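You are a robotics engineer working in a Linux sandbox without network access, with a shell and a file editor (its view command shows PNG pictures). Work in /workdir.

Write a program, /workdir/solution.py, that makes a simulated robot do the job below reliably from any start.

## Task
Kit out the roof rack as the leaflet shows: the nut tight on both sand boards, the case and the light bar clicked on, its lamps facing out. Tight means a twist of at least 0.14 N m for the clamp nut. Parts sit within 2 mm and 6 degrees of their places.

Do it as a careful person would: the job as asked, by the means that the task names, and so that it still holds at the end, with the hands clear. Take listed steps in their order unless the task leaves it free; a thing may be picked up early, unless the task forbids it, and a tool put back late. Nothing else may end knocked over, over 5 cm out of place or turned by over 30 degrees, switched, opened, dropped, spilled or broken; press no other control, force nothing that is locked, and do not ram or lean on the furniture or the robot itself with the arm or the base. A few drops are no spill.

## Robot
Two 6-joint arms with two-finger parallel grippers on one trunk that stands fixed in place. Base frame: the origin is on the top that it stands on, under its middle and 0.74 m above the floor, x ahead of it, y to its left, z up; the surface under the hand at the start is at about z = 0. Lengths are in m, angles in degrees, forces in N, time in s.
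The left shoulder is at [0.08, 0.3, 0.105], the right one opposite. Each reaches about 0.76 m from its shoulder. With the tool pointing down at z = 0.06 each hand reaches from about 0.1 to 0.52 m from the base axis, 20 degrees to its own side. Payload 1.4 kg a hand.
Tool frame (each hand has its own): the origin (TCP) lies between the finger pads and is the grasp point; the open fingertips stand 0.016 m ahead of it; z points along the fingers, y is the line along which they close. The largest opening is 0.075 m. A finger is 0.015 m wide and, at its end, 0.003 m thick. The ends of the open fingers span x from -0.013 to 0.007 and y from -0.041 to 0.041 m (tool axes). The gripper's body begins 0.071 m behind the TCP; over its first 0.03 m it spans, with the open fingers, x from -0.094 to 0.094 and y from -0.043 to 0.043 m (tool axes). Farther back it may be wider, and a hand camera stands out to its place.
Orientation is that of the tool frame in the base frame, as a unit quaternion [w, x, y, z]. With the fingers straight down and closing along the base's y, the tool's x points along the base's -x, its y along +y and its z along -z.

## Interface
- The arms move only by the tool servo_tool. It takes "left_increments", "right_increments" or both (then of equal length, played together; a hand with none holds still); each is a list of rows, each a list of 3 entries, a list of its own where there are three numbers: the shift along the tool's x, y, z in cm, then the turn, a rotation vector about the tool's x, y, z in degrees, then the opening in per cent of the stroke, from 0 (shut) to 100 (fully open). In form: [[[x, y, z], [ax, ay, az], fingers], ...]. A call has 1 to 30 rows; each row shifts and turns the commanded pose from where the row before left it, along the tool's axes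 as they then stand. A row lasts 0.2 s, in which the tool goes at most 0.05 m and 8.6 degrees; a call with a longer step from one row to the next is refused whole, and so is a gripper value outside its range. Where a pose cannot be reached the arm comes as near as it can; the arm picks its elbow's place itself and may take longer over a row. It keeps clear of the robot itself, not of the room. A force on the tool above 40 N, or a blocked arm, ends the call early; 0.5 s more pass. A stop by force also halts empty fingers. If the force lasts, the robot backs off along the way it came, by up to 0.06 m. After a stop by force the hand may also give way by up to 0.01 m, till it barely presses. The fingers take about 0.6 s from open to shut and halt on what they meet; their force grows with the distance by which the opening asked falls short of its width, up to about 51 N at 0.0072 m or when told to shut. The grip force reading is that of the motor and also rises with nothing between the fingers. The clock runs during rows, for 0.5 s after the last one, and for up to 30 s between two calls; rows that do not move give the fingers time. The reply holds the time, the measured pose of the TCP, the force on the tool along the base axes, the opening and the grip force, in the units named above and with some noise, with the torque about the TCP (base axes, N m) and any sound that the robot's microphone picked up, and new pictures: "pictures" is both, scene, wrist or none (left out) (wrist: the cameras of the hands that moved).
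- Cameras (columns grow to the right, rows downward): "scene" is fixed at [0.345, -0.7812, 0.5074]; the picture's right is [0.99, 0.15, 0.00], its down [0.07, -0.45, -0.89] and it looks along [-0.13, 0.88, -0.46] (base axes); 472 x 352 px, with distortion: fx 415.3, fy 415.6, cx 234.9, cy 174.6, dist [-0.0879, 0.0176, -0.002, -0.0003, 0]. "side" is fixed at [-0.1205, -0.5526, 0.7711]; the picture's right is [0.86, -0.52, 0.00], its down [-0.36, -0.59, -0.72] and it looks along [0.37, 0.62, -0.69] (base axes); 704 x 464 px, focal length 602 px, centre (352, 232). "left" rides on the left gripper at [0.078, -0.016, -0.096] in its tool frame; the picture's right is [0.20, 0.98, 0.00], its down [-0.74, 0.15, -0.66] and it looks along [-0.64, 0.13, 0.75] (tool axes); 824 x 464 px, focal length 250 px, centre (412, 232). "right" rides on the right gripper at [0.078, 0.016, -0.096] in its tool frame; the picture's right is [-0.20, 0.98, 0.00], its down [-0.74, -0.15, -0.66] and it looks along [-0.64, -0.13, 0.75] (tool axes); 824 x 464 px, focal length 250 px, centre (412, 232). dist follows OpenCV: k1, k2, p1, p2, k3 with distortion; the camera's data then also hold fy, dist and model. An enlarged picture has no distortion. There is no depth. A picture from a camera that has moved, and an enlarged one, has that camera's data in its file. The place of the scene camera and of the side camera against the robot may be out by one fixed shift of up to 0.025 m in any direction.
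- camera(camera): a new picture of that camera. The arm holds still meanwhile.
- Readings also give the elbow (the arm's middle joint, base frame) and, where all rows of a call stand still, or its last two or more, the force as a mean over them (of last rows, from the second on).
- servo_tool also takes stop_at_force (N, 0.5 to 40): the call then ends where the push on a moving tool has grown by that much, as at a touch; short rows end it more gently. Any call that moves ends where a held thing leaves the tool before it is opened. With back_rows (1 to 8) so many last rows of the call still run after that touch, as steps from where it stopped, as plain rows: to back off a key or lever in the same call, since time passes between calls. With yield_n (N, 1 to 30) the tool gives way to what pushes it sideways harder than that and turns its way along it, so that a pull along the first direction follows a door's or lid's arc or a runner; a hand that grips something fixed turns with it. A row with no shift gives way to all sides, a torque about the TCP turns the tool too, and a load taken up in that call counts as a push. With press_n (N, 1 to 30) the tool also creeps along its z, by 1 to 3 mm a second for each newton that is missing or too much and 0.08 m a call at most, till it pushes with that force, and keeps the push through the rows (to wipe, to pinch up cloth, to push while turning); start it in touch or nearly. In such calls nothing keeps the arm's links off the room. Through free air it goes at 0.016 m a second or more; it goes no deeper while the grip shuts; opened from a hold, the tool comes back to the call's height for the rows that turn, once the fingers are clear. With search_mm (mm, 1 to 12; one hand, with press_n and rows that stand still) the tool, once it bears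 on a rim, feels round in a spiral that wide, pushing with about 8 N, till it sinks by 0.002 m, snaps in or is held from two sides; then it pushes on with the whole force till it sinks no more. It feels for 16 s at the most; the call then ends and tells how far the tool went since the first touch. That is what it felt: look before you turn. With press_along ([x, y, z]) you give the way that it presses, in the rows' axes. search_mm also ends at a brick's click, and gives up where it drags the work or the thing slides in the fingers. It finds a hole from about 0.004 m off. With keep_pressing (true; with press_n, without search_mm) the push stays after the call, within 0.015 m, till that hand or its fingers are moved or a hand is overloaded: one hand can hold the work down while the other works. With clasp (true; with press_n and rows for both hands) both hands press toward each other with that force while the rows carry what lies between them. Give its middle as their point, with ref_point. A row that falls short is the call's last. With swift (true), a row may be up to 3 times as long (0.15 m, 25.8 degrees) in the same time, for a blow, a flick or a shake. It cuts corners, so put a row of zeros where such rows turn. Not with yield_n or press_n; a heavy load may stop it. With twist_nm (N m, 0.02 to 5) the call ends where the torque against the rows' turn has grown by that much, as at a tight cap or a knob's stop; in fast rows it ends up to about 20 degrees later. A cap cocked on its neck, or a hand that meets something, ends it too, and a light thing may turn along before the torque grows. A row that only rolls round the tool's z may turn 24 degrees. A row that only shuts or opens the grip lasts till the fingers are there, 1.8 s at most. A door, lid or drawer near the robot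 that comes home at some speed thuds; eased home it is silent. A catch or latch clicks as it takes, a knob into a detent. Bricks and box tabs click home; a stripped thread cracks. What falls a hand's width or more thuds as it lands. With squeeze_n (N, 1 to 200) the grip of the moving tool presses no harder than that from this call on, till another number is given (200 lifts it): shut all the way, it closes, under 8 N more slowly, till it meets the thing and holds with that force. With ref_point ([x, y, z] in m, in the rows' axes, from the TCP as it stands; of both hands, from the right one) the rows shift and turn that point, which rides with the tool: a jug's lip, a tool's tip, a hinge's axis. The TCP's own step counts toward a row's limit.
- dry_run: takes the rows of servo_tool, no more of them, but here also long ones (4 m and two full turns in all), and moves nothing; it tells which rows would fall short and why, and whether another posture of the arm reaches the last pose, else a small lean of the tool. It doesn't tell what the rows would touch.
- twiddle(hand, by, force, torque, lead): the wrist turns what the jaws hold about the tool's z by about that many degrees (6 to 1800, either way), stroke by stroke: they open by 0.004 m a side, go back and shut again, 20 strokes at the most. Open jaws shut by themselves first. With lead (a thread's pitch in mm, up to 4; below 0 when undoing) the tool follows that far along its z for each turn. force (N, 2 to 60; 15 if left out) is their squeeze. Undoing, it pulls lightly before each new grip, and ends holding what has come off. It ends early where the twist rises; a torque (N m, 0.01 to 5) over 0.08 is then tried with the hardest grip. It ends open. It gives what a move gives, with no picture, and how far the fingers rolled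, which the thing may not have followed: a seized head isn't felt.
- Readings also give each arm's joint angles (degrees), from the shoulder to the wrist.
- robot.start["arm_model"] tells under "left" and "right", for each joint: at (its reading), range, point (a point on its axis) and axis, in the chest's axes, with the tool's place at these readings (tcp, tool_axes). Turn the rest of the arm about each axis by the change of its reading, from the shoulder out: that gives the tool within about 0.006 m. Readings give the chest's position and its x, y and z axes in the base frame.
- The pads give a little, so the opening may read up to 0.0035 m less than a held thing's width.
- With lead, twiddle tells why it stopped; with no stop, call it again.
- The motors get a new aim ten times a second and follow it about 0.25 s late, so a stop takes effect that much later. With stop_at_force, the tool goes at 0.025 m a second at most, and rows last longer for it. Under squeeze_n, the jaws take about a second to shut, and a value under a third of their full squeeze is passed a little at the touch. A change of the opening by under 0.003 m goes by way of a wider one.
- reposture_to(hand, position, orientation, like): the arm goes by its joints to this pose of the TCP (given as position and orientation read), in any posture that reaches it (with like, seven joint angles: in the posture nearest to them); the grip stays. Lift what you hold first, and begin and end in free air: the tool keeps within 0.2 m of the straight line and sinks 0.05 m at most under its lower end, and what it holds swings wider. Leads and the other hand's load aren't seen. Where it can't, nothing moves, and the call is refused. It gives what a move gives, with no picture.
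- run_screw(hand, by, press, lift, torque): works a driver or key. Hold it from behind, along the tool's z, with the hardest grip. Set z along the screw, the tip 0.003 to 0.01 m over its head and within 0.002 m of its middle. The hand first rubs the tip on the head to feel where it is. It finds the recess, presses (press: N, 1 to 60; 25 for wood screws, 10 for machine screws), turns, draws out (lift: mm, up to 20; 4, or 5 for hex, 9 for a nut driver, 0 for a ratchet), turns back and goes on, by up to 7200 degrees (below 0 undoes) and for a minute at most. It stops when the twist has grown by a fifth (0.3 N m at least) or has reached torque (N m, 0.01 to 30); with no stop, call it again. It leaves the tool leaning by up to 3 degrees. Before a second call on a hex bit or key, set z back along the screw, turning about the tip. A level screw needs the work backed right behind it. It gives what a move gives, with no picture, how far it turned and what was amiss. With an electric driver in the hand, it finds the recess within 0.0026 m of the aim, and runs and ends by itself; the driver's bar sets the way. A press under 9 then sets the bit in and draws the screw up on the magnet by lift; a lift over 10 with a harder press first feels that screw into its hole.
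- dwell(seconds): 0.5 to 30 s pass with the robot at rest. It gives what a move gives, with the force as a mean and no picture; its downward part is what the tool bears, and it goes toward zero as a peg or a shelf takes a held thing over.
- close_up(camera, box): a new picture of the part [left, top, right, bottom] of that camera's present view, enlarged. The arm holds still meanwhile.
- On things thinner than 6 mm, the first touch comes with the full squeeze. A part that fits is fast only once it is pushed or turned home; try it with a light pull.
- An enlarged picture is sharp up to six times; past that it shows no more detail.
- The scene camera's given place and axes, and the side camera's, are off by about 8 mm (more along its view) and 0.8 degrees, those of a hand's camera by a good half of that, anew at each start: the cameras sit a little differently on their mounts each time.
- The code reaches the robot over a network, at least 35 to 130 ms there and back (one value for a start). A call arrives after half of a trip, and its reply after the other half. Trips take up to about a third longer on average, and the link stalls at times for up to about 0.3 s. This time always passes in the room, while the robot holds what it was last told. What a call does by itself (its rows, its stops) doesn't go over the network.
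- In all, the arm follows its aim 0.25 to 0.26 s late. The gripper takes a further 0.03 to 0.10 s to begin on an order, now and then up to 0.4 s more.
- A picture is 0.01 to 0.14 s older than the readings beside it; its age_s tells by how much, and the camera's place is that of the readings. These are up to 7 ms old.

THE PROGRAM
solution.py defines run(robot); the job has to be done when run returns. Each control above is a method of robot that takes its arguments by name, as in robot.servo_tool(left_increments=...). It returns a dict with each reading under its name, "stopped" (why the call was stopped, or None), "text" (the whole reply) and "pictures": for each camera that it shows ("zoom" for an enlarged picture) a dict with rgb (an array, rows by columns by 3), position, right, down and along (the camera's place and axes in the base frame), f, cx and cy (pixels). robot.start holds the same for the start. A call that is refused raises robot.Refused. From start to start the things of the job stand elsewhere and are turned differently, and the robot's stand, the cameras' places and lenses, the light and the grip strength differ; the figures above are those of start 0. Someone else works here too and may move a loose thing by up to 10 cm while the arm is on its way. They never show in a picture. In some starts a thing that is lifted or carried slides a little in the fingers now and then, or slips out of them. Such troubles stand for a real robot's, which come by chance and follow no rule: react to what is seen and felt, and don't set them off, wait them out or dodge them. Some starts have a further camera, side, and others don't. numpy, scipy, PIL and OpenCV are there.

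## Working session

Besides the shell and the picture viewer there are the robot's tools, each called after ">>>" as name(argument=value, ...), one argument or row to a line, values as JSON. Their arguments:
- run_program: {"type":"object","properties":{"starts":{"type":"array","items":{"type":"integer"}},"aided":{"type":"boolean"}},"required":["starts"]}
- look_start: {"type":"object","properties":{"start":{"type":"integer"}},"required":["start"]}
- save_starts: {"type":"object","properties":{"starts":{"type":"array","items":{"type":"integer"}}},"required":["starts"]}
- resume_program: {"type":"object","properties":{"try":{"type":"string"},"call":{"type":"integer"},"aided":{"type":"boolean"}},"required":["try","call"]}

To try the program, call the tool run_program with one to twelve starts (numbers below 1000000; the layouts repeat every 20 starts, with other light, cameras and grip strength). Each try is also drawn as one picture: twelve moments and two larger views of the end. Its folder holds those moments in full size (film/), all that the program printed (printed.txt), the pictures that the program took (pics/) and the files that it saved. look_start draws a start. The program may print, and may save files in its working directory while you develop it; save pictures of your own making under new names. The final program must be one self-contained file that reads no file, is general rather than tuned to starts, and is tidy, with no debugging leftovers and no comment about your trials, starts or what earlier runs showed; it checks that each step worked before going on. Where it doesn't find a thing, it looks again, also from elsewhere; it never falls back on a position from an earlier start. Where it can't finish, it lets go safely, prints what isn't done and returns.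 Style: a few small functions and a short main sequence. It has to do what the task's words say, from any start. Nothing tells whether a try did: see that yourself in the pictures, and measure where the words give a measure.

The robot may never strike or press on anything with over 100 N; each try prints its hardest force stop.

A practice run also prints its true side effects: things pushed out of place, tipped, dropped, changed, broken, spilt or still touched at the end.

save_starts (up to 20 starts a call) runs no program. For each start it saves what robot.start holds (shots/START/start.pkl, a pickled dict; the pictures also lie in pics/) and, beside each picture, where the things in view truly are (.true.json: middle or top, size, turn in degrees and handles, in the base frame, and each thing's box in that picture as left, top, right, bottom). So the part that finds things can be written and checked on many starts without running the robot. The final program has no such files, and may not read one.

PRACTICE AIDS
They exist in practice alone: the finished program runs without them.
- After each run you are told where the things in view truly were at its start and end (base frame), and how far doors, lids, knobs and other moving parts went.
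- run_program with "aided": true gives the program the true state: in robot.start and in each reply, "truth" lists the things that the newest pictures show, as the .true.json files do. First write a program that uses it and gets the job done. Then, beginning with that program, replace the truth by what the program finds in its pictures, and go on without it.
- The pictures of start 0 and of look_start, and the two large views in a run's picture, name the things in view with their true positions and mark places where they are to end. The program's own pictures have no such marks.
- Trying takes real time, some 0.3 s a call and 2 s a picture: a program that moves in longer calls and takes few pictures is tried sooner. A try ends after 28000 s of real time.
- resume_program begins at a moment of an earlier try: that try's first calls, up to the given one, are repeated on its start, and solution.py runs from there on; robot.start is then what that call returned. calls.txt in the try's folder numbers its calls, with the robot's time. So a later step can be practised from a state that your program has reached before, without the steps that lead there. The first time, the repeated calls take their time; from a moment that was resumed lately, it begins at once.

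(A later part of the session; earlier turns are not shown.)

```bash
cd /workdir; ls; wc -l src/*.py solution.py; cat build.sh; cat x_drop.py
```

```text
__pycache__
ba0.py
bench.py
build.sh
cal9.pkl
cal_finger.py
cal_parts.py
cal_parts2.py
cal_rack.py
cal_rack2.py
calls.py
dev.py
devs.py
dry2.pkl
e1.py
e2.py
e3.py
ed.py
kin.py
lg.py
lib0.py
mon.sh
mon.txt
mont.py
o1.txt
o2.txt
old
part.sh
pics
probe2.pkl
prof.py
rackcal.pkl
rackcal2.pkl
rackcal3.pkl
rackfits.pkl
replay.py
roomfit.pkl
runs
shots
show.sh
solution.py
src
start0
t1.py
t10.py
t11.py
t12.py
t13.py
t14.py
t15.py
t16.py
t17.py
t18.py
t19.py
t2.py
t20.py
t21.py
t22.py
t23.py
t24.py
t25.py
t26.py
t27.py
t28.py
t29.py
t3.py
t30.py
t31.py
t32.py
t33.py
t34.py
t35.py
t36.py
t37.py
t38.py
t39.py
t4.py
t40.py
t41.py
t42.py
t5.py
t50.py
t51.py
t52.py
t53.py
t54.py
t55.py
t56.py
t57.py
t58.py
t59.py
t6.py
t7.py
t8.py
t9.py
tab.py
x_click.py
x_drop.py
x_far.py
x_hand.py
x_probe.py
x_survey.py
   195 src/a_geom.py
   209 src/b_vision.py
   169 src/c_models.py
   245 src/d_arm.py
   126 src/e_scene.py
   128 src/f_plan.py
   300 src/g_job.py
   151 src/z_dev.py
  1579 solution.py
  3102 total
#!/bin/bash
# build.sh [dev [run snap [upto]]]: concatenates the sources into solution.py
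cd /workdir; cat src/[a-h]_*.py > solution.py
if [ "$1" = dev ]; then cat src/z_dev.py >> solution.py
  [ -n "$2" ] && echo "_CFG.update(run='$(ls -d /workdir/runs/$2* | head -1)', snap=$3, upto=${4:-$3})" >> solution.py; fi
python3 -c "import ast;ast.parse(open('/workdir/solution.py').read())"; wc -l solution.py


# ---- drop test: lets parts fall on their way, and goes on past parts that fail
_RND = {}
_NAMES = dict(board='sand board', nut='clamp nut', bar='light bar', case='model cargo case', box='model cool box', can='model jerry can', extinguisher='model extinguisher')


def _truth(part, since):
    return [(n, np.multiply(t['centre'], 1000), t.get('yaw'), t.get('tilt')) for n, t in _DEV.get('truth', {}).values()
            if t['name'] == _NAMES[part.name.split()[-1]] and n > since]


_servo = Arm.servo


def _dropping(arm, rows, **options):
    if arm.held and arm.held.part.name in _RND['todo'] and len(rows) > 7 and _sys._getframe(3).f_code.co_name == 'cross':
        part = arm.held.part
        _RND['todo'].remove(part.name)
        k = _RND['r'].integers(1, len(rows) - 1)
        _servo(arm, rows[:k][:-2])
        arm.held = None
        inc = arm.increments(list(rows[:k][-2:]) + list(rows[k:k + 2]))
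        for row in list(inc.values())[0][-2:]: row[2] = min(100, (arm.width + 12) / .75)
        arm.take(arm.robot.servo_tool(**inc)); arm.grip(0)
        part.pose, part.fallen = upright(*arm.tool[:2, 3], DECK), True
        _RND['at'] = _DEV['n']
        _log('DROPPED', part.name, arm.tool[:3, 3])
        raise Trouble(f"drop {part.name}")
    return _servo(arm, rows, **options)


Arm.servo = _dropping
_trace('find', lambda r, sc, part: part.fallen and _log('   FOUND', twist(part.pose), 'tilt', round(tilt_of(part.pose)), 'TRUTH', _truth(part, _DEV['n'] - 8)))


def _run(robot):
    scene = Scene([Arm(robot, "right"), Arm(robot, "left")])
    _RND['r'] = np.random.default_rng(int(robot.start['pictures']['left']['rgb'].sum()))
    _RND['todo'] = [p.name for p in scene.parts if _RND['r'].random() < _CFG.get('p', .5) and _CFG.get('only', '') in p.name]
    out = []
    if attempt(survey, scene):
        for part in scene.parts:
            drop = part.name in _RND['todo']
            for k in range(8):
                if not part.done and part.searches < 3:
                    attempt(mount, scene, part)
                for arm in scene.arms:
                    if arm.held:
                        attempt(put_down, scene, arm)
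            if drop or not part.done:
                _log('RESULT', part.name, 'dropped' * drop, part.done, _truth(part, _RND.get('at', 0)) if not part.done else '')
                out.append((part.name, part.done))
    for arm in scene.arms:
        attempt(cross, scene, arm, arm.polar(*PARK))
    print(out)
```

```bash
cd /workdir; cat src/g_job.py
```

```text
# ----------------------------------------------------------------- looking

SURVEY = ((-15, 250, 75), (15, 280, 75), (45, 250, 75), (75, 200, 75), (45, 250, 0), (45, 250, -100),
          (15, 280, -75), (-15, 250, 0), (-15, 280, -75), (-35, 220, -110))
SWINGS = 0, 7, -7, 14, -3
GRASPED, SLIDING = (4, .7, 4, 1.5, 8, 1.5), (4, .03, 4, .1, 8, .1)


def sweep(scene, swing):
    """Pictures of the whole table from both hands."""
    shots = []
    for arm in scene.arms:
        for bearing, radius, roll in SURVEY:
            travel(scene, arm, arm.polar(bearing + swing, radius, 205, roll, 15))
            shots.append(arm.shoot())
    return shots


def rack_views(scene):
    """Pictures of the rack from near by."""
    shots = []
    for arm, roll in product(scene.arms, (-70, 0, 70)):
        T = outlook(scene, arm, scene.rack @ upright(30, -20, DECK), 130, (roll, roll / 2))
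        if T is not None:
            travel(scene, arm, T)
            shots.append(arm.shoot())
    return shots


def survey(scene):
    """Finds the rack, the leaflets and the parts, and learns the joints' offsets from the rack."""
    shots = []
    for swing in SWINGS[:3]:
        shots += sweep(scene, swing)
        scene.find_rack(shots)
        if scene.rack is not None:
            break
    else:
        raise Trouble("the rack was not found")
    scene.find_leaflets(shots)
    nearer = rack_views(scene)
    scene.find_rack(nearer)
    scene.leaflets = []
    scene.find_leaflets(shots)
    scene.spot(shots + nearer, scene.parts)
    scene.board_rest = [(UNDER_BOARD, board.pose) for board in scene.parts[:2] if board.pose is not None]


def around(shape, T, margin):
    return apply(T, list(product(*(shape.bounds + [[-margin], [margin]]).T)))


def measure(scene, arm, part, spread, turns=(0,), tilt=1.5):
    """Fits a part, in any of the turns, in an enlarged picture; tells whether it is there.

    Failing that, it allows for glare and for a part that leans on something."""
    shot = arm.shoot(around(part.shape, part.pose, 2 * spread + 3))
    guesses, tilt = [part.pose @ upright(0, 0, 0, turn) for turn in turns], max(tilt, 1.5 * spread * part.fallen)
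    for lenient, tilt, least in ((spread < 4, tilt, .78), (True, tilt, .72), (True, 12, .66)):
        fit = match(shot.view(scene.things(part.shape), lenient), part.shape, guesses,
                    (spread, spread, min(spread, 4), tilt, tilt, 1.5 * spread), restarts=60)
        if fit.share > least and fit.seen > .3:
            part.pose = fit.pose
            return True
    return False


def inspect(scene, part):
    """Looks at a part from near by and from aslant, each time from another side; returns the arm that sees it."""
    side, part.looks = (0, 70, -70)[part.looks % 3], part.looks + 1
    for arm in scene.arms_near(part.pose):
        aslant = (yaw_of(part.pose) + 45 - arm.bearing(part.pose)) * arm.inward
        rolls = sorted(range(-105, 106, 15), key=lambda roll: abs(wrap(roll - aslant, 90)) + abs(roll - side) / 8)
        if (T := outlook(scene, arm, raised(part.pose, part.size[2]), 90 if part.fallen else 65, rolls)) is not None:
            break
    else:
        return None
    travel(scene, arm, T)
    expected = part.pose
    scene.spot([arm.shoot()], [part])
    part.pose = levelled(expected if part.pose is None else part.pose)
    if not measure(scene, arm, part, 4, part.doubts):
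        return None
    if scene.ground(part.pose[:3, 3]):
        part.pose = scene.rack @ inv(look_at_rack(scene, arm, part.pose)) @ part.pose
    return arm if scene.vacant(part, part.pose) else None


def find(scene, part):
    """Makes sure where a part is, searching the table if need be; returns the arm that sees it."""
    while part.pose is None or not (arm := inspect(scene, part) or inspect(scene, part)):
        if part.searches == len(SWINGS):
            raise Trouble(f"the {part.name} was not found")
        part.mistaken = [*part.mistaken, part.pose] if part.searches and part.pose is not None else []
        part.searches += 1
        part.fallen |= part.searches > 1
        shots = sweep(scene, SWINGS[-part.searches]) + rack_views(scene)
        scene.spot(shots, [other for other in scene.parts if other is part or other.pose is None])
    part.mistaken = []
    return arm


def look_at_load(scene, arm, spread=SLIDING):
    """Measures how the held part sits in the fingers, where it may have slid; tells whether it is seen."""
    shape = arm.held.part.shape
    view = arm.shoot(around(shape, arm.tool @ arm.held.pose, 6)).view(scene.things(), lenient=True)
    fit = match(view, shape, [arm.tool @ arm.held.pose], spread, arm.tool, restarts=120)
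    if fit.share > .65:
        arm.held = arm.held._replace(pose=inv(arm.tool) @ fit.pose)
    return fit.share > .65


def look_at_rack(scene, arm, near):
    """Where the rack stands, as this hand sees it from here round a pose."""
    load = [(arm.held.part.shape, arm.tool @ arm.held.pose)] if arm.held else []
    for size in (170, 400):
        view = arm.shoot(near[:3, 3] + rect(size, size, 0)).view(scene.things(RACK) + load)
        fit = match(view, RACK, [scene.rack], (4, 4, 3, 1.2, 1.2, 1.5), upright(*near[:3, 3]), restarts=30)
        if fit.share > .72:
            return fit.pose
    raise Trouble("the rack is not seen")


def look_at_place(scene, arm, place):
    return look_at_rack(scene, arm, scene.rack @ place) @ place


def look_at_both(scene, arm, place):
    if not look_at_load(scene, arm):
        raise Trouble(f"the {arm.held.part.name} is not seen in the fingers")
    return look_at_place(scene, arm, place)


# ---------------------------------------------------------------- handling

STROKE_ROLL = 108


def pick(scene, part, plan):
    arm, grasp = plan.arm, levelled(part.pose) @ plan.grasp
    arm.opening = opening = widest(scene.things(part.shape), grasp, plan.width)
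    part.used.append(plan)
    travel(scene, arm, backed(grasp, part.over + 8))
    for spread in (6, 2, 2):
        if not measure(scene, arm, part, spread):
            raise Trouble(f"the {part.name} is no longer there")
        aim = backed(levelled(part.pose) @ plan.grasp, part.over)
        if (off(arm.tool, aim) < (1.5, 3, 2)).all():
            break
        arm.settle(aim, 1.2)
    arm.move(arm.line(backed(aim, -part.over)), 2, arm.solve(backed(aim, (inv(arm.tool) @ aim)[2, 3]), 0))
    arm.squeeze(part.squeeze)
    if abs(arm.width - plan.width) > 4.5:
        arm.grip(opening)
        arm.withdraw(backed(arm.tool, part.over + 8))
        raise Trouble(f"the fingers missed the {part.name}")
    arm.held, part.pose = Held(part, inv(plan.grasp), arm.width, False), None
    arm.move(arm.line(backed(arm.tool, part.over + 8)), 3)
    look_at_load(scene, arm, GRASPED)


def let_go(scene, arm):
    """Eases the push, opens the fingers as far as there is room, and takes the hand up."""
    arm.press(1, 4)
    held, arm.held = arm.held, None
    held.part.pose = arm.tool @ held.pose
    arm.grip(widest(scene.things(held.part.shape), arm.tool, arm.width))
    arm.withdraw(raised(arm.tool, held.part.over + 12))


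def set_aside(scene, arm, goal):
    travel(scene, arm, raised(goal @ inv(arm.held.pose), 25))
    look_at_load(scene, arm)
    arm.settle(raised(goal @ inv(arm.held.pose), 7), 2)
    arm.press(3, 10)
    let_go(scene, arm)


def align(scene, arm, place):
    """Brings the held part just above the mount of a place."""
    for _ in range(4):
        above = look_at_both(scene, arm, place) @ upright(0, 0, arm.held.part.entry + 4)
        before = off(arm.tool @ arm.held.pose, above)
        if (before > (.9, 3, 1.5)).any():
            arm.settle(above @ inv(arm.held.pose), .8)
        if (before < (3, 6, 3)).all() and (off(arm.tool @ arm.held.pose, above) < (1, 4, 1.5)).all():
            break


def seat(scene, arm, place):
    """Lowers the held part onto its mount; where it misses, lifts it and aims against the miss."""
    part, aim = arm.held.part, place
    travel(scene, arm, raised(scene.rack @ place @ inv(arm.held.pose), part.entry + 14))
    for _ in range(6):
        align(scene, arm, aim)
        for force in (5, 10, 16) if part.clicks else (5, 9):
            arm.press(force, 12)
            x, y, z = (inv(look_at_both(scene, arm, place)) @ arm.tool @ arm.held.pose)[:3, 3]
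            if z - part.thread < 3.5 and (arm.held.clicked or not part.clicks):
                return
            if np.hypot(x, y) > 1.6:
                break
        aim = aim @ upright(*np.clip((-x / 2, -y / 2), -1, 1))
        arm.press(1, 4)
        arm.withdraw(raised(arm.tool, part.entry + 16 - z))
    raise Trouble(f"the {part.name} does not go onto its mount")


def tighten(scene, arm, nut):
    """Runs the nut down in strokes of the wrist, until it stays at the foot of the stud and resists or slips."""
    firm = low = 0
    hand = upright(0, 0, nut.grips[0][2] + TIP, arm.bearing(nut.pose) + STROKE_ROLL - yaw_of(nut.pose)) @ DOWN
    arm.opening = 55
    travel(scene, arm, raised(nut.pose @ hand, 22))
    foot = look_at_place(scene, arm, nut.place)[2, 3]
    for _ in range(30):
        if not measure(scene, arm, nut, 2):
            raise Trouble("the clamp nut is not on its stud")
        nut.pose = upright(*nut.pose[:3, 3], yaw_of(nut.pose))
        arm.settle(nut.pose @ hand, 1.5)
        arm.squeeze(48)
        stopped = arm.servo([np.r_[0, 0, 0, 0, 0, 2 * STROKE_ROLL / 15]] * 15, press_n=3, twist_nm=.35)
        low = low + 1 if nut.pose[2, 3] < foot + 1.5 else 0
        firm = firm + 1 if low and (stopped or arm.reply[arm.side + "_torque"][2] > .22) else 0
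        arm.grip(55)
        arm.withdraw(raised(arm.tool, 26))
        if firm == 3 or low == 8:
            return
        arm.move([arm.solve(raised(nut.pose @ hand, 26))])
    raise Trouble("the clamp nut does not get tight")


def sits(scene, arm, part, place):
    """Whether a part is seen in its place on the rack."""
    before, part.pose = part.pose, (goal := look_at_place(scene, arm, place))
    there = measure(scene, arm, part, 2, tilt=5) and (off(part.pose, goal) < (3, 3.2, 5.5)).all()
    part.pose = before
    return there


def mount(scene, part):
    """Takes a part to its place, or to a bare spot from which it can be taken there."""
    arm = find(scene, part)
    place = min(part.places, key=lambda place: off(part.pose, scene.rack @ place).sum())
    near = (off(part.pose, scene.rack @ place) < (5, part.thread + 3, 20)).all()
    if not near or part.clicks or not (part.thread or sits(scene, arm, part, place)):
        plan = plan_move(scene, part, [scene.rack @ place for place in part.places])
        if plan.arm is None:
            raise Trouble(f"the {part.name} is out of reach")
        pick(scene, part, plan)
        if not scene.ground(plan.goal[:3, 3]):
            return set_aside(scene, plan.arm, plan.goal)
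        arm, place = plan.arm, inv(scene.rack) @ plan.goal
        seat(scene, arm, place)
        let_go(scene, arm)
    if part.thread:
        tighten(scene, arm := scene.arms_near(part.pose)[0], part)
    if not (part.clicks or sits(scene, arm, part, place)):
        part.fallen = True
        raise Trouble(f"the {part.name} does not sit in its place")
    part.pose, part.done = scene.rack @ place, True


def put_down(scene, arm):
    """Frees a hand: its load goes to a bare spot near by, or else down where it is."""
    part, way = arm.held.part, Plan(0, arm, inv(arm.held.pose), arm.held.width, None)
    spots = (spot for rest in part.rests for spot in scene.bare_spots(part, rest, arm.tool))
    plan = best_of(islice((plan for spot in spots for plan in rated(scene, part, [way], spot, True)), 10))
    if not (plan.arm and attempt(set_aside, scene, arm, plan.goal)) and arm.held:
        arm.press(3, 30)
        let_go(scene, arm)


def attempt(step, scene, *arguments):
    try:
        step(scene, *arguments)
        return True
    except (Trouble, scene.arms[0].robot.Refused) as trouble:
        print(trouble)
        return False


def run(robot):
    scene = Scene([Arm(robot, "right"), Arm(robot, "left")])
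    if any(attempt(survey, scene) for _ in range(2)):
        for part in scene.parts:
            for _ in range(10):
                if not part.done:
                    attempt(mount, scene, part)
                for arm in scene.arms:
                    if arm.held:
                        attempt(put_down, scene, arm)
            if not part.done:
                break
    for arm in scene.arms:
        attempt(cross, scene, arm, arm.polar(*PARK))
    undone = [part.name for part in scene.parts if not part.done]
    print("Not done: " + ", ".join(undone) if undone else "The rack is kitted out.")
```

```bash
cd /workdir; cat src/d_arm.py src/e_scene.py
```

```text
# -------------------------------------------------------------------- arms

DOWN = pose(turn=(0, 180, 0))
STROKE = 75
LEAST_BEND = 27  # A straighter elbow sets the arm swinging.
MOVING = [0, 1, 3, 4, 5, 6]
BACK_OFF = np.array([1.2, -1.3, -1.5, 2, .8, 1])
HAND_BALLS = np.array([(84, 21, -122, 18), (-40, 0, -108, 72), (-36, 0, -190, 71), (0, 48, -42, 18), (0, -48, -42, 18),
                       (-84, 51, -60, 20), (-84, -51, -60, 20), (-10, 30, -9, 12), (-10, -30, -9, 12)])
BODY_RODS = np.array([(0, 0, 90, -135, 0, 410, 19), (0, 0, 0, 0, 0, 56, 54), (60, -300, 0, 0, 0, 56, 68),
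                      (60, 300, 0, 0, 0, 56, 84), (73, 315, 105, 0, 0, 264, 50)])
Held = namedtuple("Held", "part pose width clicked")


class Trouble(Exception):
    """A step did not work."""


def raised(T, height):
    return pose((0, 0, height)) @ T


def backed(T, distance):
    return T @ pose((0, 0, -distance))


def gap(points, radii, rods):
    """The least distance between balls and rods; a rod is given by its start, its way and its radius."""
    reach, ways = points[:, None] - rods[:, :3], rods[:, 3:6]
    reach -= ways * np.clip(dot(reach, ways) / dot(ways, ways), 0, 1)[..., None]
    return (np.linalg.norm(reach, axis=2) - radii - rods[:, 6]).min()


def camera_pose(picture):
    return rigid(np.transpose([picture[axis] for axis in ("right", "down", "along")]), picture["position"])


class Arm:
    """One arm with its gripper and camera. Its poses are true ones: the readings with the joints' offsets."""

    def __init__(self, robot, side):
        self.robot, self.side, self.opening, self.held, self.barred = robot, side, STROKE, None, []
        model, chest = robot.start["arm_model"][side], robot.start["chest position"]
        self.zero, self.limits, points, axes = (np.array(model[k])[MOVING] for k in ("at", "range", "point", "axis"))
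        self.points, self.axes, self.offsets = (points + chest) * 1000, unit(axes), np.zeros(6)
        self.at_zero = rigid(np.transpose(model["tool_axes"]), np.add(model["tcp"], chest))
        self.limits[2, 0] = LEAST_BEND
        self.base, self.inward = self.points[0, :2], -np.sign(self.points[0, 1])
        self.take(robot.start)
        self.picture = robot.start["pictures"][side]
        given, here = inv(self.tool) @ camera_pose(self.picture), np.eye(4)
        seen = match(View(self.picture, given), fingers(STROKE), [here], (5, 4, 5, .4, .4, .4), here)
        self.mount = inv(seen.pose) @ given

    def take(self, reply):
        """Keeps a reply's readings."""
        read = {key[len(self.side) + 1:]: value for key, value in reply.items() if key.startswith(self.side)}
        tool = rigid(Rotation.from_quat(np.roll(read["orientation"], -1)).as_matrix(), read["position"])
        self.joints = self.converge(tool, np.array(read["joint angles"])[MOVING])[0]
        self.reply, self.width = reply, read["width"] * 1000
        return reply

    @property
    def tool(self):
        return self.pose_at(self.joints)

    def pose_at(self, joints):
        return self.forward(joints + self.offsets)[0]

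    def forward(self, joints):
        """The tool's pose at these joint angles, how it moves with each of them, and where the joints are."""
        T, points, axes = np.eye(4), np.zeros((6, 3)), np.zeros((6, 3))
        for i, (point, axis) in enumerate(zip(self.points, self.axes)):
            points[i], axes[i] = apply(T, point), T[:3, :3] @ axis
            turn = pose(turn=axis * (joints[i] - self.zero[i]))
            turn[:3, 3] = point - turn[:3, :3] @ point
            T = T @ turn
        T = T @ self.at_zero
        return T, np.c_[np.radians(np.cross(axes, T[:3, 3] - points)), axes].T, points

    def converge(self, T, joints):
        for _ in range(15):
            now, slopes, _ = self.forward(joints)
            error = np.r_[T[:3, 3] - now[:3, 3], twist(T @ inv(now))[3:]]
            if np.abs(error).max() < .01:
                return joints, True
            step = np.linalg.solve(slopes.T @ slopes + 1e-3 * np.eye(6), slopes.T @ error)
            joints = joints + step * min(1, 30 / np.abs(step).max())
        return joints, False

    def bearing(self, T):
        return np.degrees(np.arctan2(*(T[:2, 3] - self.base)[::-1]))

    def limbs(self, joints):
        """The middles of the hand's balls and of the joints, mirrored to the robot's right side."""
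        (tool, _, points), mirror = self.forward(joints), (1, self.inward, 1)
        return apply(tool, HAND_BALLS[:, :3] * mirror) * mirror, points * mirror

    def room(self, joints):
        """How far the hand and the forearm keep from the rest of the robot, and from poses that were barred."""
        hand, (_, shoulder, elbow, wrist, *_) = self.limbs(joints)
        return min(gap(hand, HAND_BALLS[:, 3:], np.vstack([BODY_RODS, np.r_[shoulder, elbow - shoulder, 44]])),
                   gap(np.linspace(elbow, wrist, 7), 33, BODY_RODS[:1]),
                   *(max(0, np.linalg.norm(hand - barred, axis=1).max() - 25) for barred in self.barred))

    def bar(self, joints):
        self.barred.append(self.limbs(joints)[0])

    def slack(self, joints):
        """How far the joints are from their limits, or from bringing the hand too near the robot."""
        return min(*joints - self.limits[:, 0], *self.limits[:, 1] - joints, self.room(joints) / 2 + 2)

    def solve(self, T, margin=3):
        """The joint readings for a pose of the tool; None if it is out of reach."""
        swing, roll = self.bearing(T), wrap(yaw_of(T @ DOWN) - self.bearing(T))
        if np.linalg.norm(backed(T, 250)[:2, 3] - self.base) > 540:
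            return None
        joints, reached = self.converge(T, np.r_[swing * self.axes[0, 2], self.zero[1:5], roll * self.axes[5, 2]])
        return joints - self.offsets if reached and self.slack(joints - self.offsets) > margin else None

    def polar(self, bearing, radius, z, roll=0, lean=0):
        """A pose of the tool about the arm's base; the bearing and the roll count inward."""
        swing = upright(*self.base, 0, bearing * self.inward)
        return swing @ pose((radius, 0, z), (0, -lean, 0)) @ upright(0, 0, 0, roll * self.inward) @ DOWN

    def path(self, stations, stride, start):
        """Joint angles in small steps from a start through the stations."""
        path = []
        for before, after in zip((start, *stations), stations):
            move = twist(inv(self.pose_at(before)) @ self.pose_at(after))
            size = max(np.abs(after - before).max(), np.linalg.norm(move[3:]), np.linalg.norm(move[:3]) / 5)
            path += list(np.linspace(before, after, 2 + int(size / stride))[1:])
        return path

    def increments(self, rows):
        return {self.side + "_increments": [[list(row[:3] / 10), list(row[3:]), 100 * self.opening / STROKE]
                                            for row in rows]}

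    def servo(self, rows, **options):
        """Plays rows of shifts and turns, and tells why the arm was stopped, if it was."""
        for i in range(0, len(rows), 30):
            reply = self.take(self.robot.servo_tool(**self.increments(rows[i:i + 30]), **options))
            if self.held and any(sound in reply["text"] for sound in ("snap", "click")):
                self.held = self.held._replace(clicked=True)
            if self.held and (self.width < self.held.width - 5 or "left the tool" in reply["text"]):
                part, self.held = self.held.part, None
                part.pose, part.fallen = upright(*self.tool[:2, 3], DECK), True
                raise Trouble(f"the {part.name} slipped out of the fingers")
            if "would meet" in reply["text"]:
                self.bar(self.joints)
                raise Trouble(f"the {self.side} arm would meet the robot")
            if reply["stopped"]:
                return reply["stopped"]
        return None

    def move(self, stations, stride=8, start=None):
        """Moves the command as from the start, by default the present joints, through the stations."""
        if any(joints is None for joints in stations):
            raise Trouble("a pose is out of reach")
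        start, rows = self.joints if start is None else start, []
        for move in self.steps([start, *self.path(stations, stride, start)]):
            pieces = 1 + int(max(np.linalg.norm(move[:3]) / 49, np.linalg.norm(move[3:]) / 8.5))
            rows += [move / pieces] * pieces
        if stopped := self.servo(rows):
            raise Trouble(f"the {self.side} arm was stopped: {stopped}")

    def steps(self, path):
        poses = [self.forward(joints)[0] for joints in path]
        return [twist(inv(before) @ after) for before, after in zip(poses, poses[1:])]

    def passes(self, stations):
        """Whether the arm can go through the stations without meeting the robot."""
        path = [self.joints, *self.path(stations, 8, self.joints)]
        rows = self.steps(path[:-1:1 + len(path) // 30] + path[-1:])
        return min(map(self.room, path)) > 35 or "would meet" not in self.robot.dry_run(**self.increments(rows))["text"]

    def line(self, T):
        """Stations along the straight way to a pose, as far as the arm reaches."""
        move = twist(inv(self.tool) @ T)
        shares = np.linspace(0, 1, 2 + int(np.linalg.norm(move[:3]) / 15))[1:]
        stations = (self.solve(self.tool @ pose(move[:3] * share, move[3:] * share), .3) for share in shares)
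        return list(takewhile(lambda joints: joints is not None, stations)) or [None]

    def withdraw(self, T):
        """Goes straight to a pose above, making up for what the joints' friction holds back."""
        for _ in range(2):
            if T[2, 3] - self.tool[2, 3] > 9:
                self.move(self.line(T), 3)

    def settle(self, T, tolerance):
        """Brings the tool over a pose, coming down the same way each time so that the joints' friction acts alike."""
        goal = self.solve(T, .3)
        if goal is None:
            raise Trouble("a pose is out of reach")
        back = np.clip(goal + BACK_OFF, *(self.limits + (.3, -.3)).T)
        for trust in (1, 1, .6, .5, .4, .4):
            self.move([back, back, goal], 1.5, goal + trust * (self.joints - goal))
            if np.linalg.norm((self.tool - T)[:3, 3] * (1, 1, .3)) < tolerance:
                break

    def grip(self, opening):
        self.opening = min(opening, STROKE)
        self.servo([np.zeros(6)] * 3)

    def squeeze(self, force):
        self.opening = 0
        self.servo([np.zeros(6)] * 8, squeeze_n=force)

    def press(self, force, rows):
        self.servo([np.zeros(6)] * rows, press_n=force, press_along=list(-self.tool[2, :3]))

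    def shoot(self, points=None):
        """A new picture with the arm at rest; with points, enlarged to the part of the view that holds them."""
        for seconds in (.5, .7, 1, 1.5, 2, 3):
            before = self.tool
            self.take(self.robot.dwell(seconds=seconds))
            if np.linalg.norm((self.tool - before)[:3, 3]) < .8:
                break
        return Shot(self, self.joints, round(self.width), self.photograph(points))

    def photograph(self, points):
        if points is None:
            return self.robot.camera(camera=self.side)["pictures"][self.side]
        whole = View(self.picture, self.tool @ self.mount)
        pixels = np.clip(whole.pixels(points), 0, whole.size)
        half = whole.size / 2 * np.clip(((np.ptp(pixels, axis=0) + 20) / whole.size).max(), .2, 1)
        middle = np.clip((pixels.min(0) + pixels.max(0)) / 2, half, whole.size - half)
        box = [int(edge) for edge in (*middle - half, *middle + half)]
        return self.robot.close_up(camera=self.side, box=box)["pictures"]["zoom"]


class Shot:
    """A picture with the state of the arm that took it."""

    def __init__(self, arm, joints, width, picture):
        self.arm, self.joints, self.width, self.picture = arm, joints, width, picture

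    @property
    def tool(self):
        return self.arm.pose_at(self.joints)

    def view(self, screens=(), lenient=False):
        return View(self.picture, self.tool @ self.arm.mount, [(fingers(self.width), self.tool), *screens], lenient)


# --------------------------------------------------------------- the scene

ARM_ERROR = np.array([.7, .7, .7, 2.5, 2.5, 2.5])


class Scene:
    """What is known of the table: the rack, the leaflets and the parts."""

    def __init__(self, arms):
        self.arms, self.parts = arms, kit()
        self.rack, self.leaflets, self.board_rest, self.sightings, self.room = None, [], [], [], 0

    def things(self, but=None):
        """The shapes that stand on the table, with their poses."""
        things = [(part.shape, part.pose) for part in self.parts if part.pose is not None]
        things += [(LEAFLET, T) for T in self.leaflets] + [(TRUNK, np.eye(4))]
        things += [(RACK, self.rack)] if self.rack is not None else []
        return [thing for thing in things if thing[0] is not but]

    def arms_near(self, T):
        return sorted(self.arms, key=lambda arm: np.linalg.norm(T[:2, 3] - arm.base))

    def find_rack(self, shots):
        """Takes the darkest area of the deck's size for the rack, and fits it in each picture."""
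        if self.rack is None:
            dark = 0
            for plan, shown in (shot.view(self.things()).from_above() for shot in shots):
                dark += shown * np.sign(np.percentile(plan.mean(2)[shown], 80) - .55 - plan.mean(2))
            deck = cv2.blur(np.clip(dark, -1, 1), (252 // CELL, 162 // CELL)) - (TABLE_GRID[..., 0] < 120)
            guess = upright(*TABLE_GRID.reshape(-1, 3)[deck.argmax(), :2] - (42, -20))
        else:
            guess = self.rack
        for shot in shots:
            guesses = [guess @ upright(0, 0, 0, yaw) for yaw in (0, -8, 8)]
            view, frame = shot.view(self.things(RACK)), upright(*shot.tool[:3, 3])
            fit = match(view, RACK_ROUGH, guesses, (9, 9, 6, 2.5, 2.5, 4), frame, 1500)
            if fit.share > .7 and fit.support > 200:
                self.sightings.append((shot.arm, shot.joints, inv(shot.tool) @ fit.pose))
        if self.sightings:
            self.calibrate(guess)

    def calibrate(self, guess):
        """Fits the rack's place and the joints' offsets to all sightings of the rack."""
        def misfit(x):
            rack, offsets = upright(*x[:2], 0, x[2]), dict(zip(self.arms, x[3:].reshape(2, 6)))
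            misses = [twist(inv(arm.forward(joints + offsets[arm])[0]) @ rack @ inv(seen)) / (1.5, 1.5, 1.5, .5, .5, .5)
                      for arm, joints, seen in self.sightings]
            return np.r_[np.ravel(misses), x[3:] / np.tile(ARM_ERROR, 2)]

        x = least_squares(misfit, np.r_[guess[:2, 3], yaw_of(guess), np.zeros(12)], loss="soft_l1", f_scale=2).x
        self.rack = upright(*x[:2], 0, x[2])
        for arm, offsets in zip(self.arms, x[3:].reshape(2, 6)):
            arm.offsets = offsets

    def find_leaflets(self, shots):
        """Fits leaning sheets along the back of the table."""
        guesses = [self.rack @ upright(215, y) for y in range(-150, 800, 90)]
        fits = [match(view, LEAFLET, guesses, (20, 35, 3, 1, 1, 4), tries=500)
                for view in (shot.view([(RACK, self.rack)]) for shot in shots)]
        for fit in sorted(fits, key=evidence, reverse=True):
            if evidence(fit) > 20 and all(apart(fit.pose, other) > 380 for other in self.leaflets):
                self.leaflets.append(upright(*fit.pose[:2, 3], 0, yaw_of(fit.pose)))

    def ground(self, points):
        """The height of the deck or the table under the points."""
        return DECK * (np.abs(apply(inv(self.rack), points)[..., :2] - (42, -20)) < (84, 129)).all(-1)

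    def spot(self, shots, parts):
        """Gives each of the parts the best of its fits in the pictures, and notes where the table is bare."""
        fits, grid = {part: [] for part in parts}, TABLE_GRID.copy()
        if any(part.fallen for part in parts):
            grid[..., 2] += self.ground(grid)
        for part in parts:
            part.pose = None
        for shot in shots:
            view = shot.view(self.things())
            plan, shown = view.from_above(grid)
            edges = cv2.morphologyEx(cv2.medianBlur(plan, 5), cv2.MORPH_GRADIENT, np.ones((3, 3))).max(2) > .2
            self.room = np.maximum(self.room, CELL * cv2.distanceTransform(np.uint8(shown & ~edges), cv2.DIST_L2, 3))
            for part in parts:
                fits[part] += [fit for at in hints(part, plan, shown) if (fit := self.fit(part, view, at))]
        for part in parts:
            for fit in sorted(fits[part], key=evidence, reverse=True):
                if self.vacant(part, fit.pose) and all(apart(fit.pose, T) > 20 for T in part.mistaken):
                    part.pose = fit.pose
                    break

    def fit(self, part, view, at):
        """A part's fit near a hint, if it is a fair one. On the deck it may lean on something."""
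        ground, length = self.ground(at[:3, 3]), part.size[0]
        yaws = range(0, 360 // len(part.turns), 180 if length > 100 else 45) if length > 25 or part.fallen else [0]
        guesses = [at @ upright(0, 0, ground * 1.1, yaw) @ rest for rest in part.rests for yaw in yaws]
        spread, restarts = ((7, 7, 5, 10, 10, 14), 40) if ground else ((7, 7, 2, 1, 1, 14), 0)
        fit = match(view, part.shape, guesses, spread, tries=300, restarts=restarts)
        grey = part.tones or view.tone_at(apply(fit.pose, circle(14, 12)), YELLOW) < .9
        return fit if fit.share > .78 and fit.seen > .45 and grey else None

    def bare_spots(self, part, rest, near):
        """Poses at which a part has room to rest, the nearest first."""
        cells = TABLE_GRID[::18, ::18][self.room[::18, ::18] > 25]
        spots = [upright(x, y, 0, yaw) @ rest for x, y, _ in cells for yaw in range(0, 360, 60)
                 if 150 < x < 480 and abs(y) < 560 and all(np.hypot(*arm.base - (x, y)) > 190 for arm in self.arms)]
        things = self.things(part.shape) + self.board_rest
        for spot in sorted(spots, key=lambda spot: apart(spot, near)):
            skin = apply(spot, part.shape.skin)
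            room = self.room[tuple(((skin - TABLE_GRID[0, 0])[:, :2] // CELL).astype(int).T)].min()
            if room > 12 and all(shape.distance(apply(inv(T), skin)) > 15 for shape, T in things):
                yield spot

    def vacant(self, part, at):
        """Whether nothing stands at a pose that could be taken for the part: another part, or the ring for the nut."""
        middle = apply(at, [part.shape.bounds.mean(0)])
        others = [other for other in self.parts if other is not part and other.pose is not None]
        return ((part.tones or apart(at, self.rack @ upright(*RING)) > 20)
                and all(other.shape.distance(apply(inv(other.pose), middle)) > (.5 if other.done else 10) for other in others))


def hints(part, plan, shown):
    """Where a part may be: at blobs of its tones or, without tones, at rings."""
    length, width, height = part.size
    if not part.tones:
        return rounds(plan, shown, (9.5, 4.3), 6 if part.fallen else 4)
    return [at for tone in part.tones for at, extent in blobs(plan, shown, tone, int(width + height + 12), 3)
            if .4 * length < extent < 1.3 * length + 2 * height]
```

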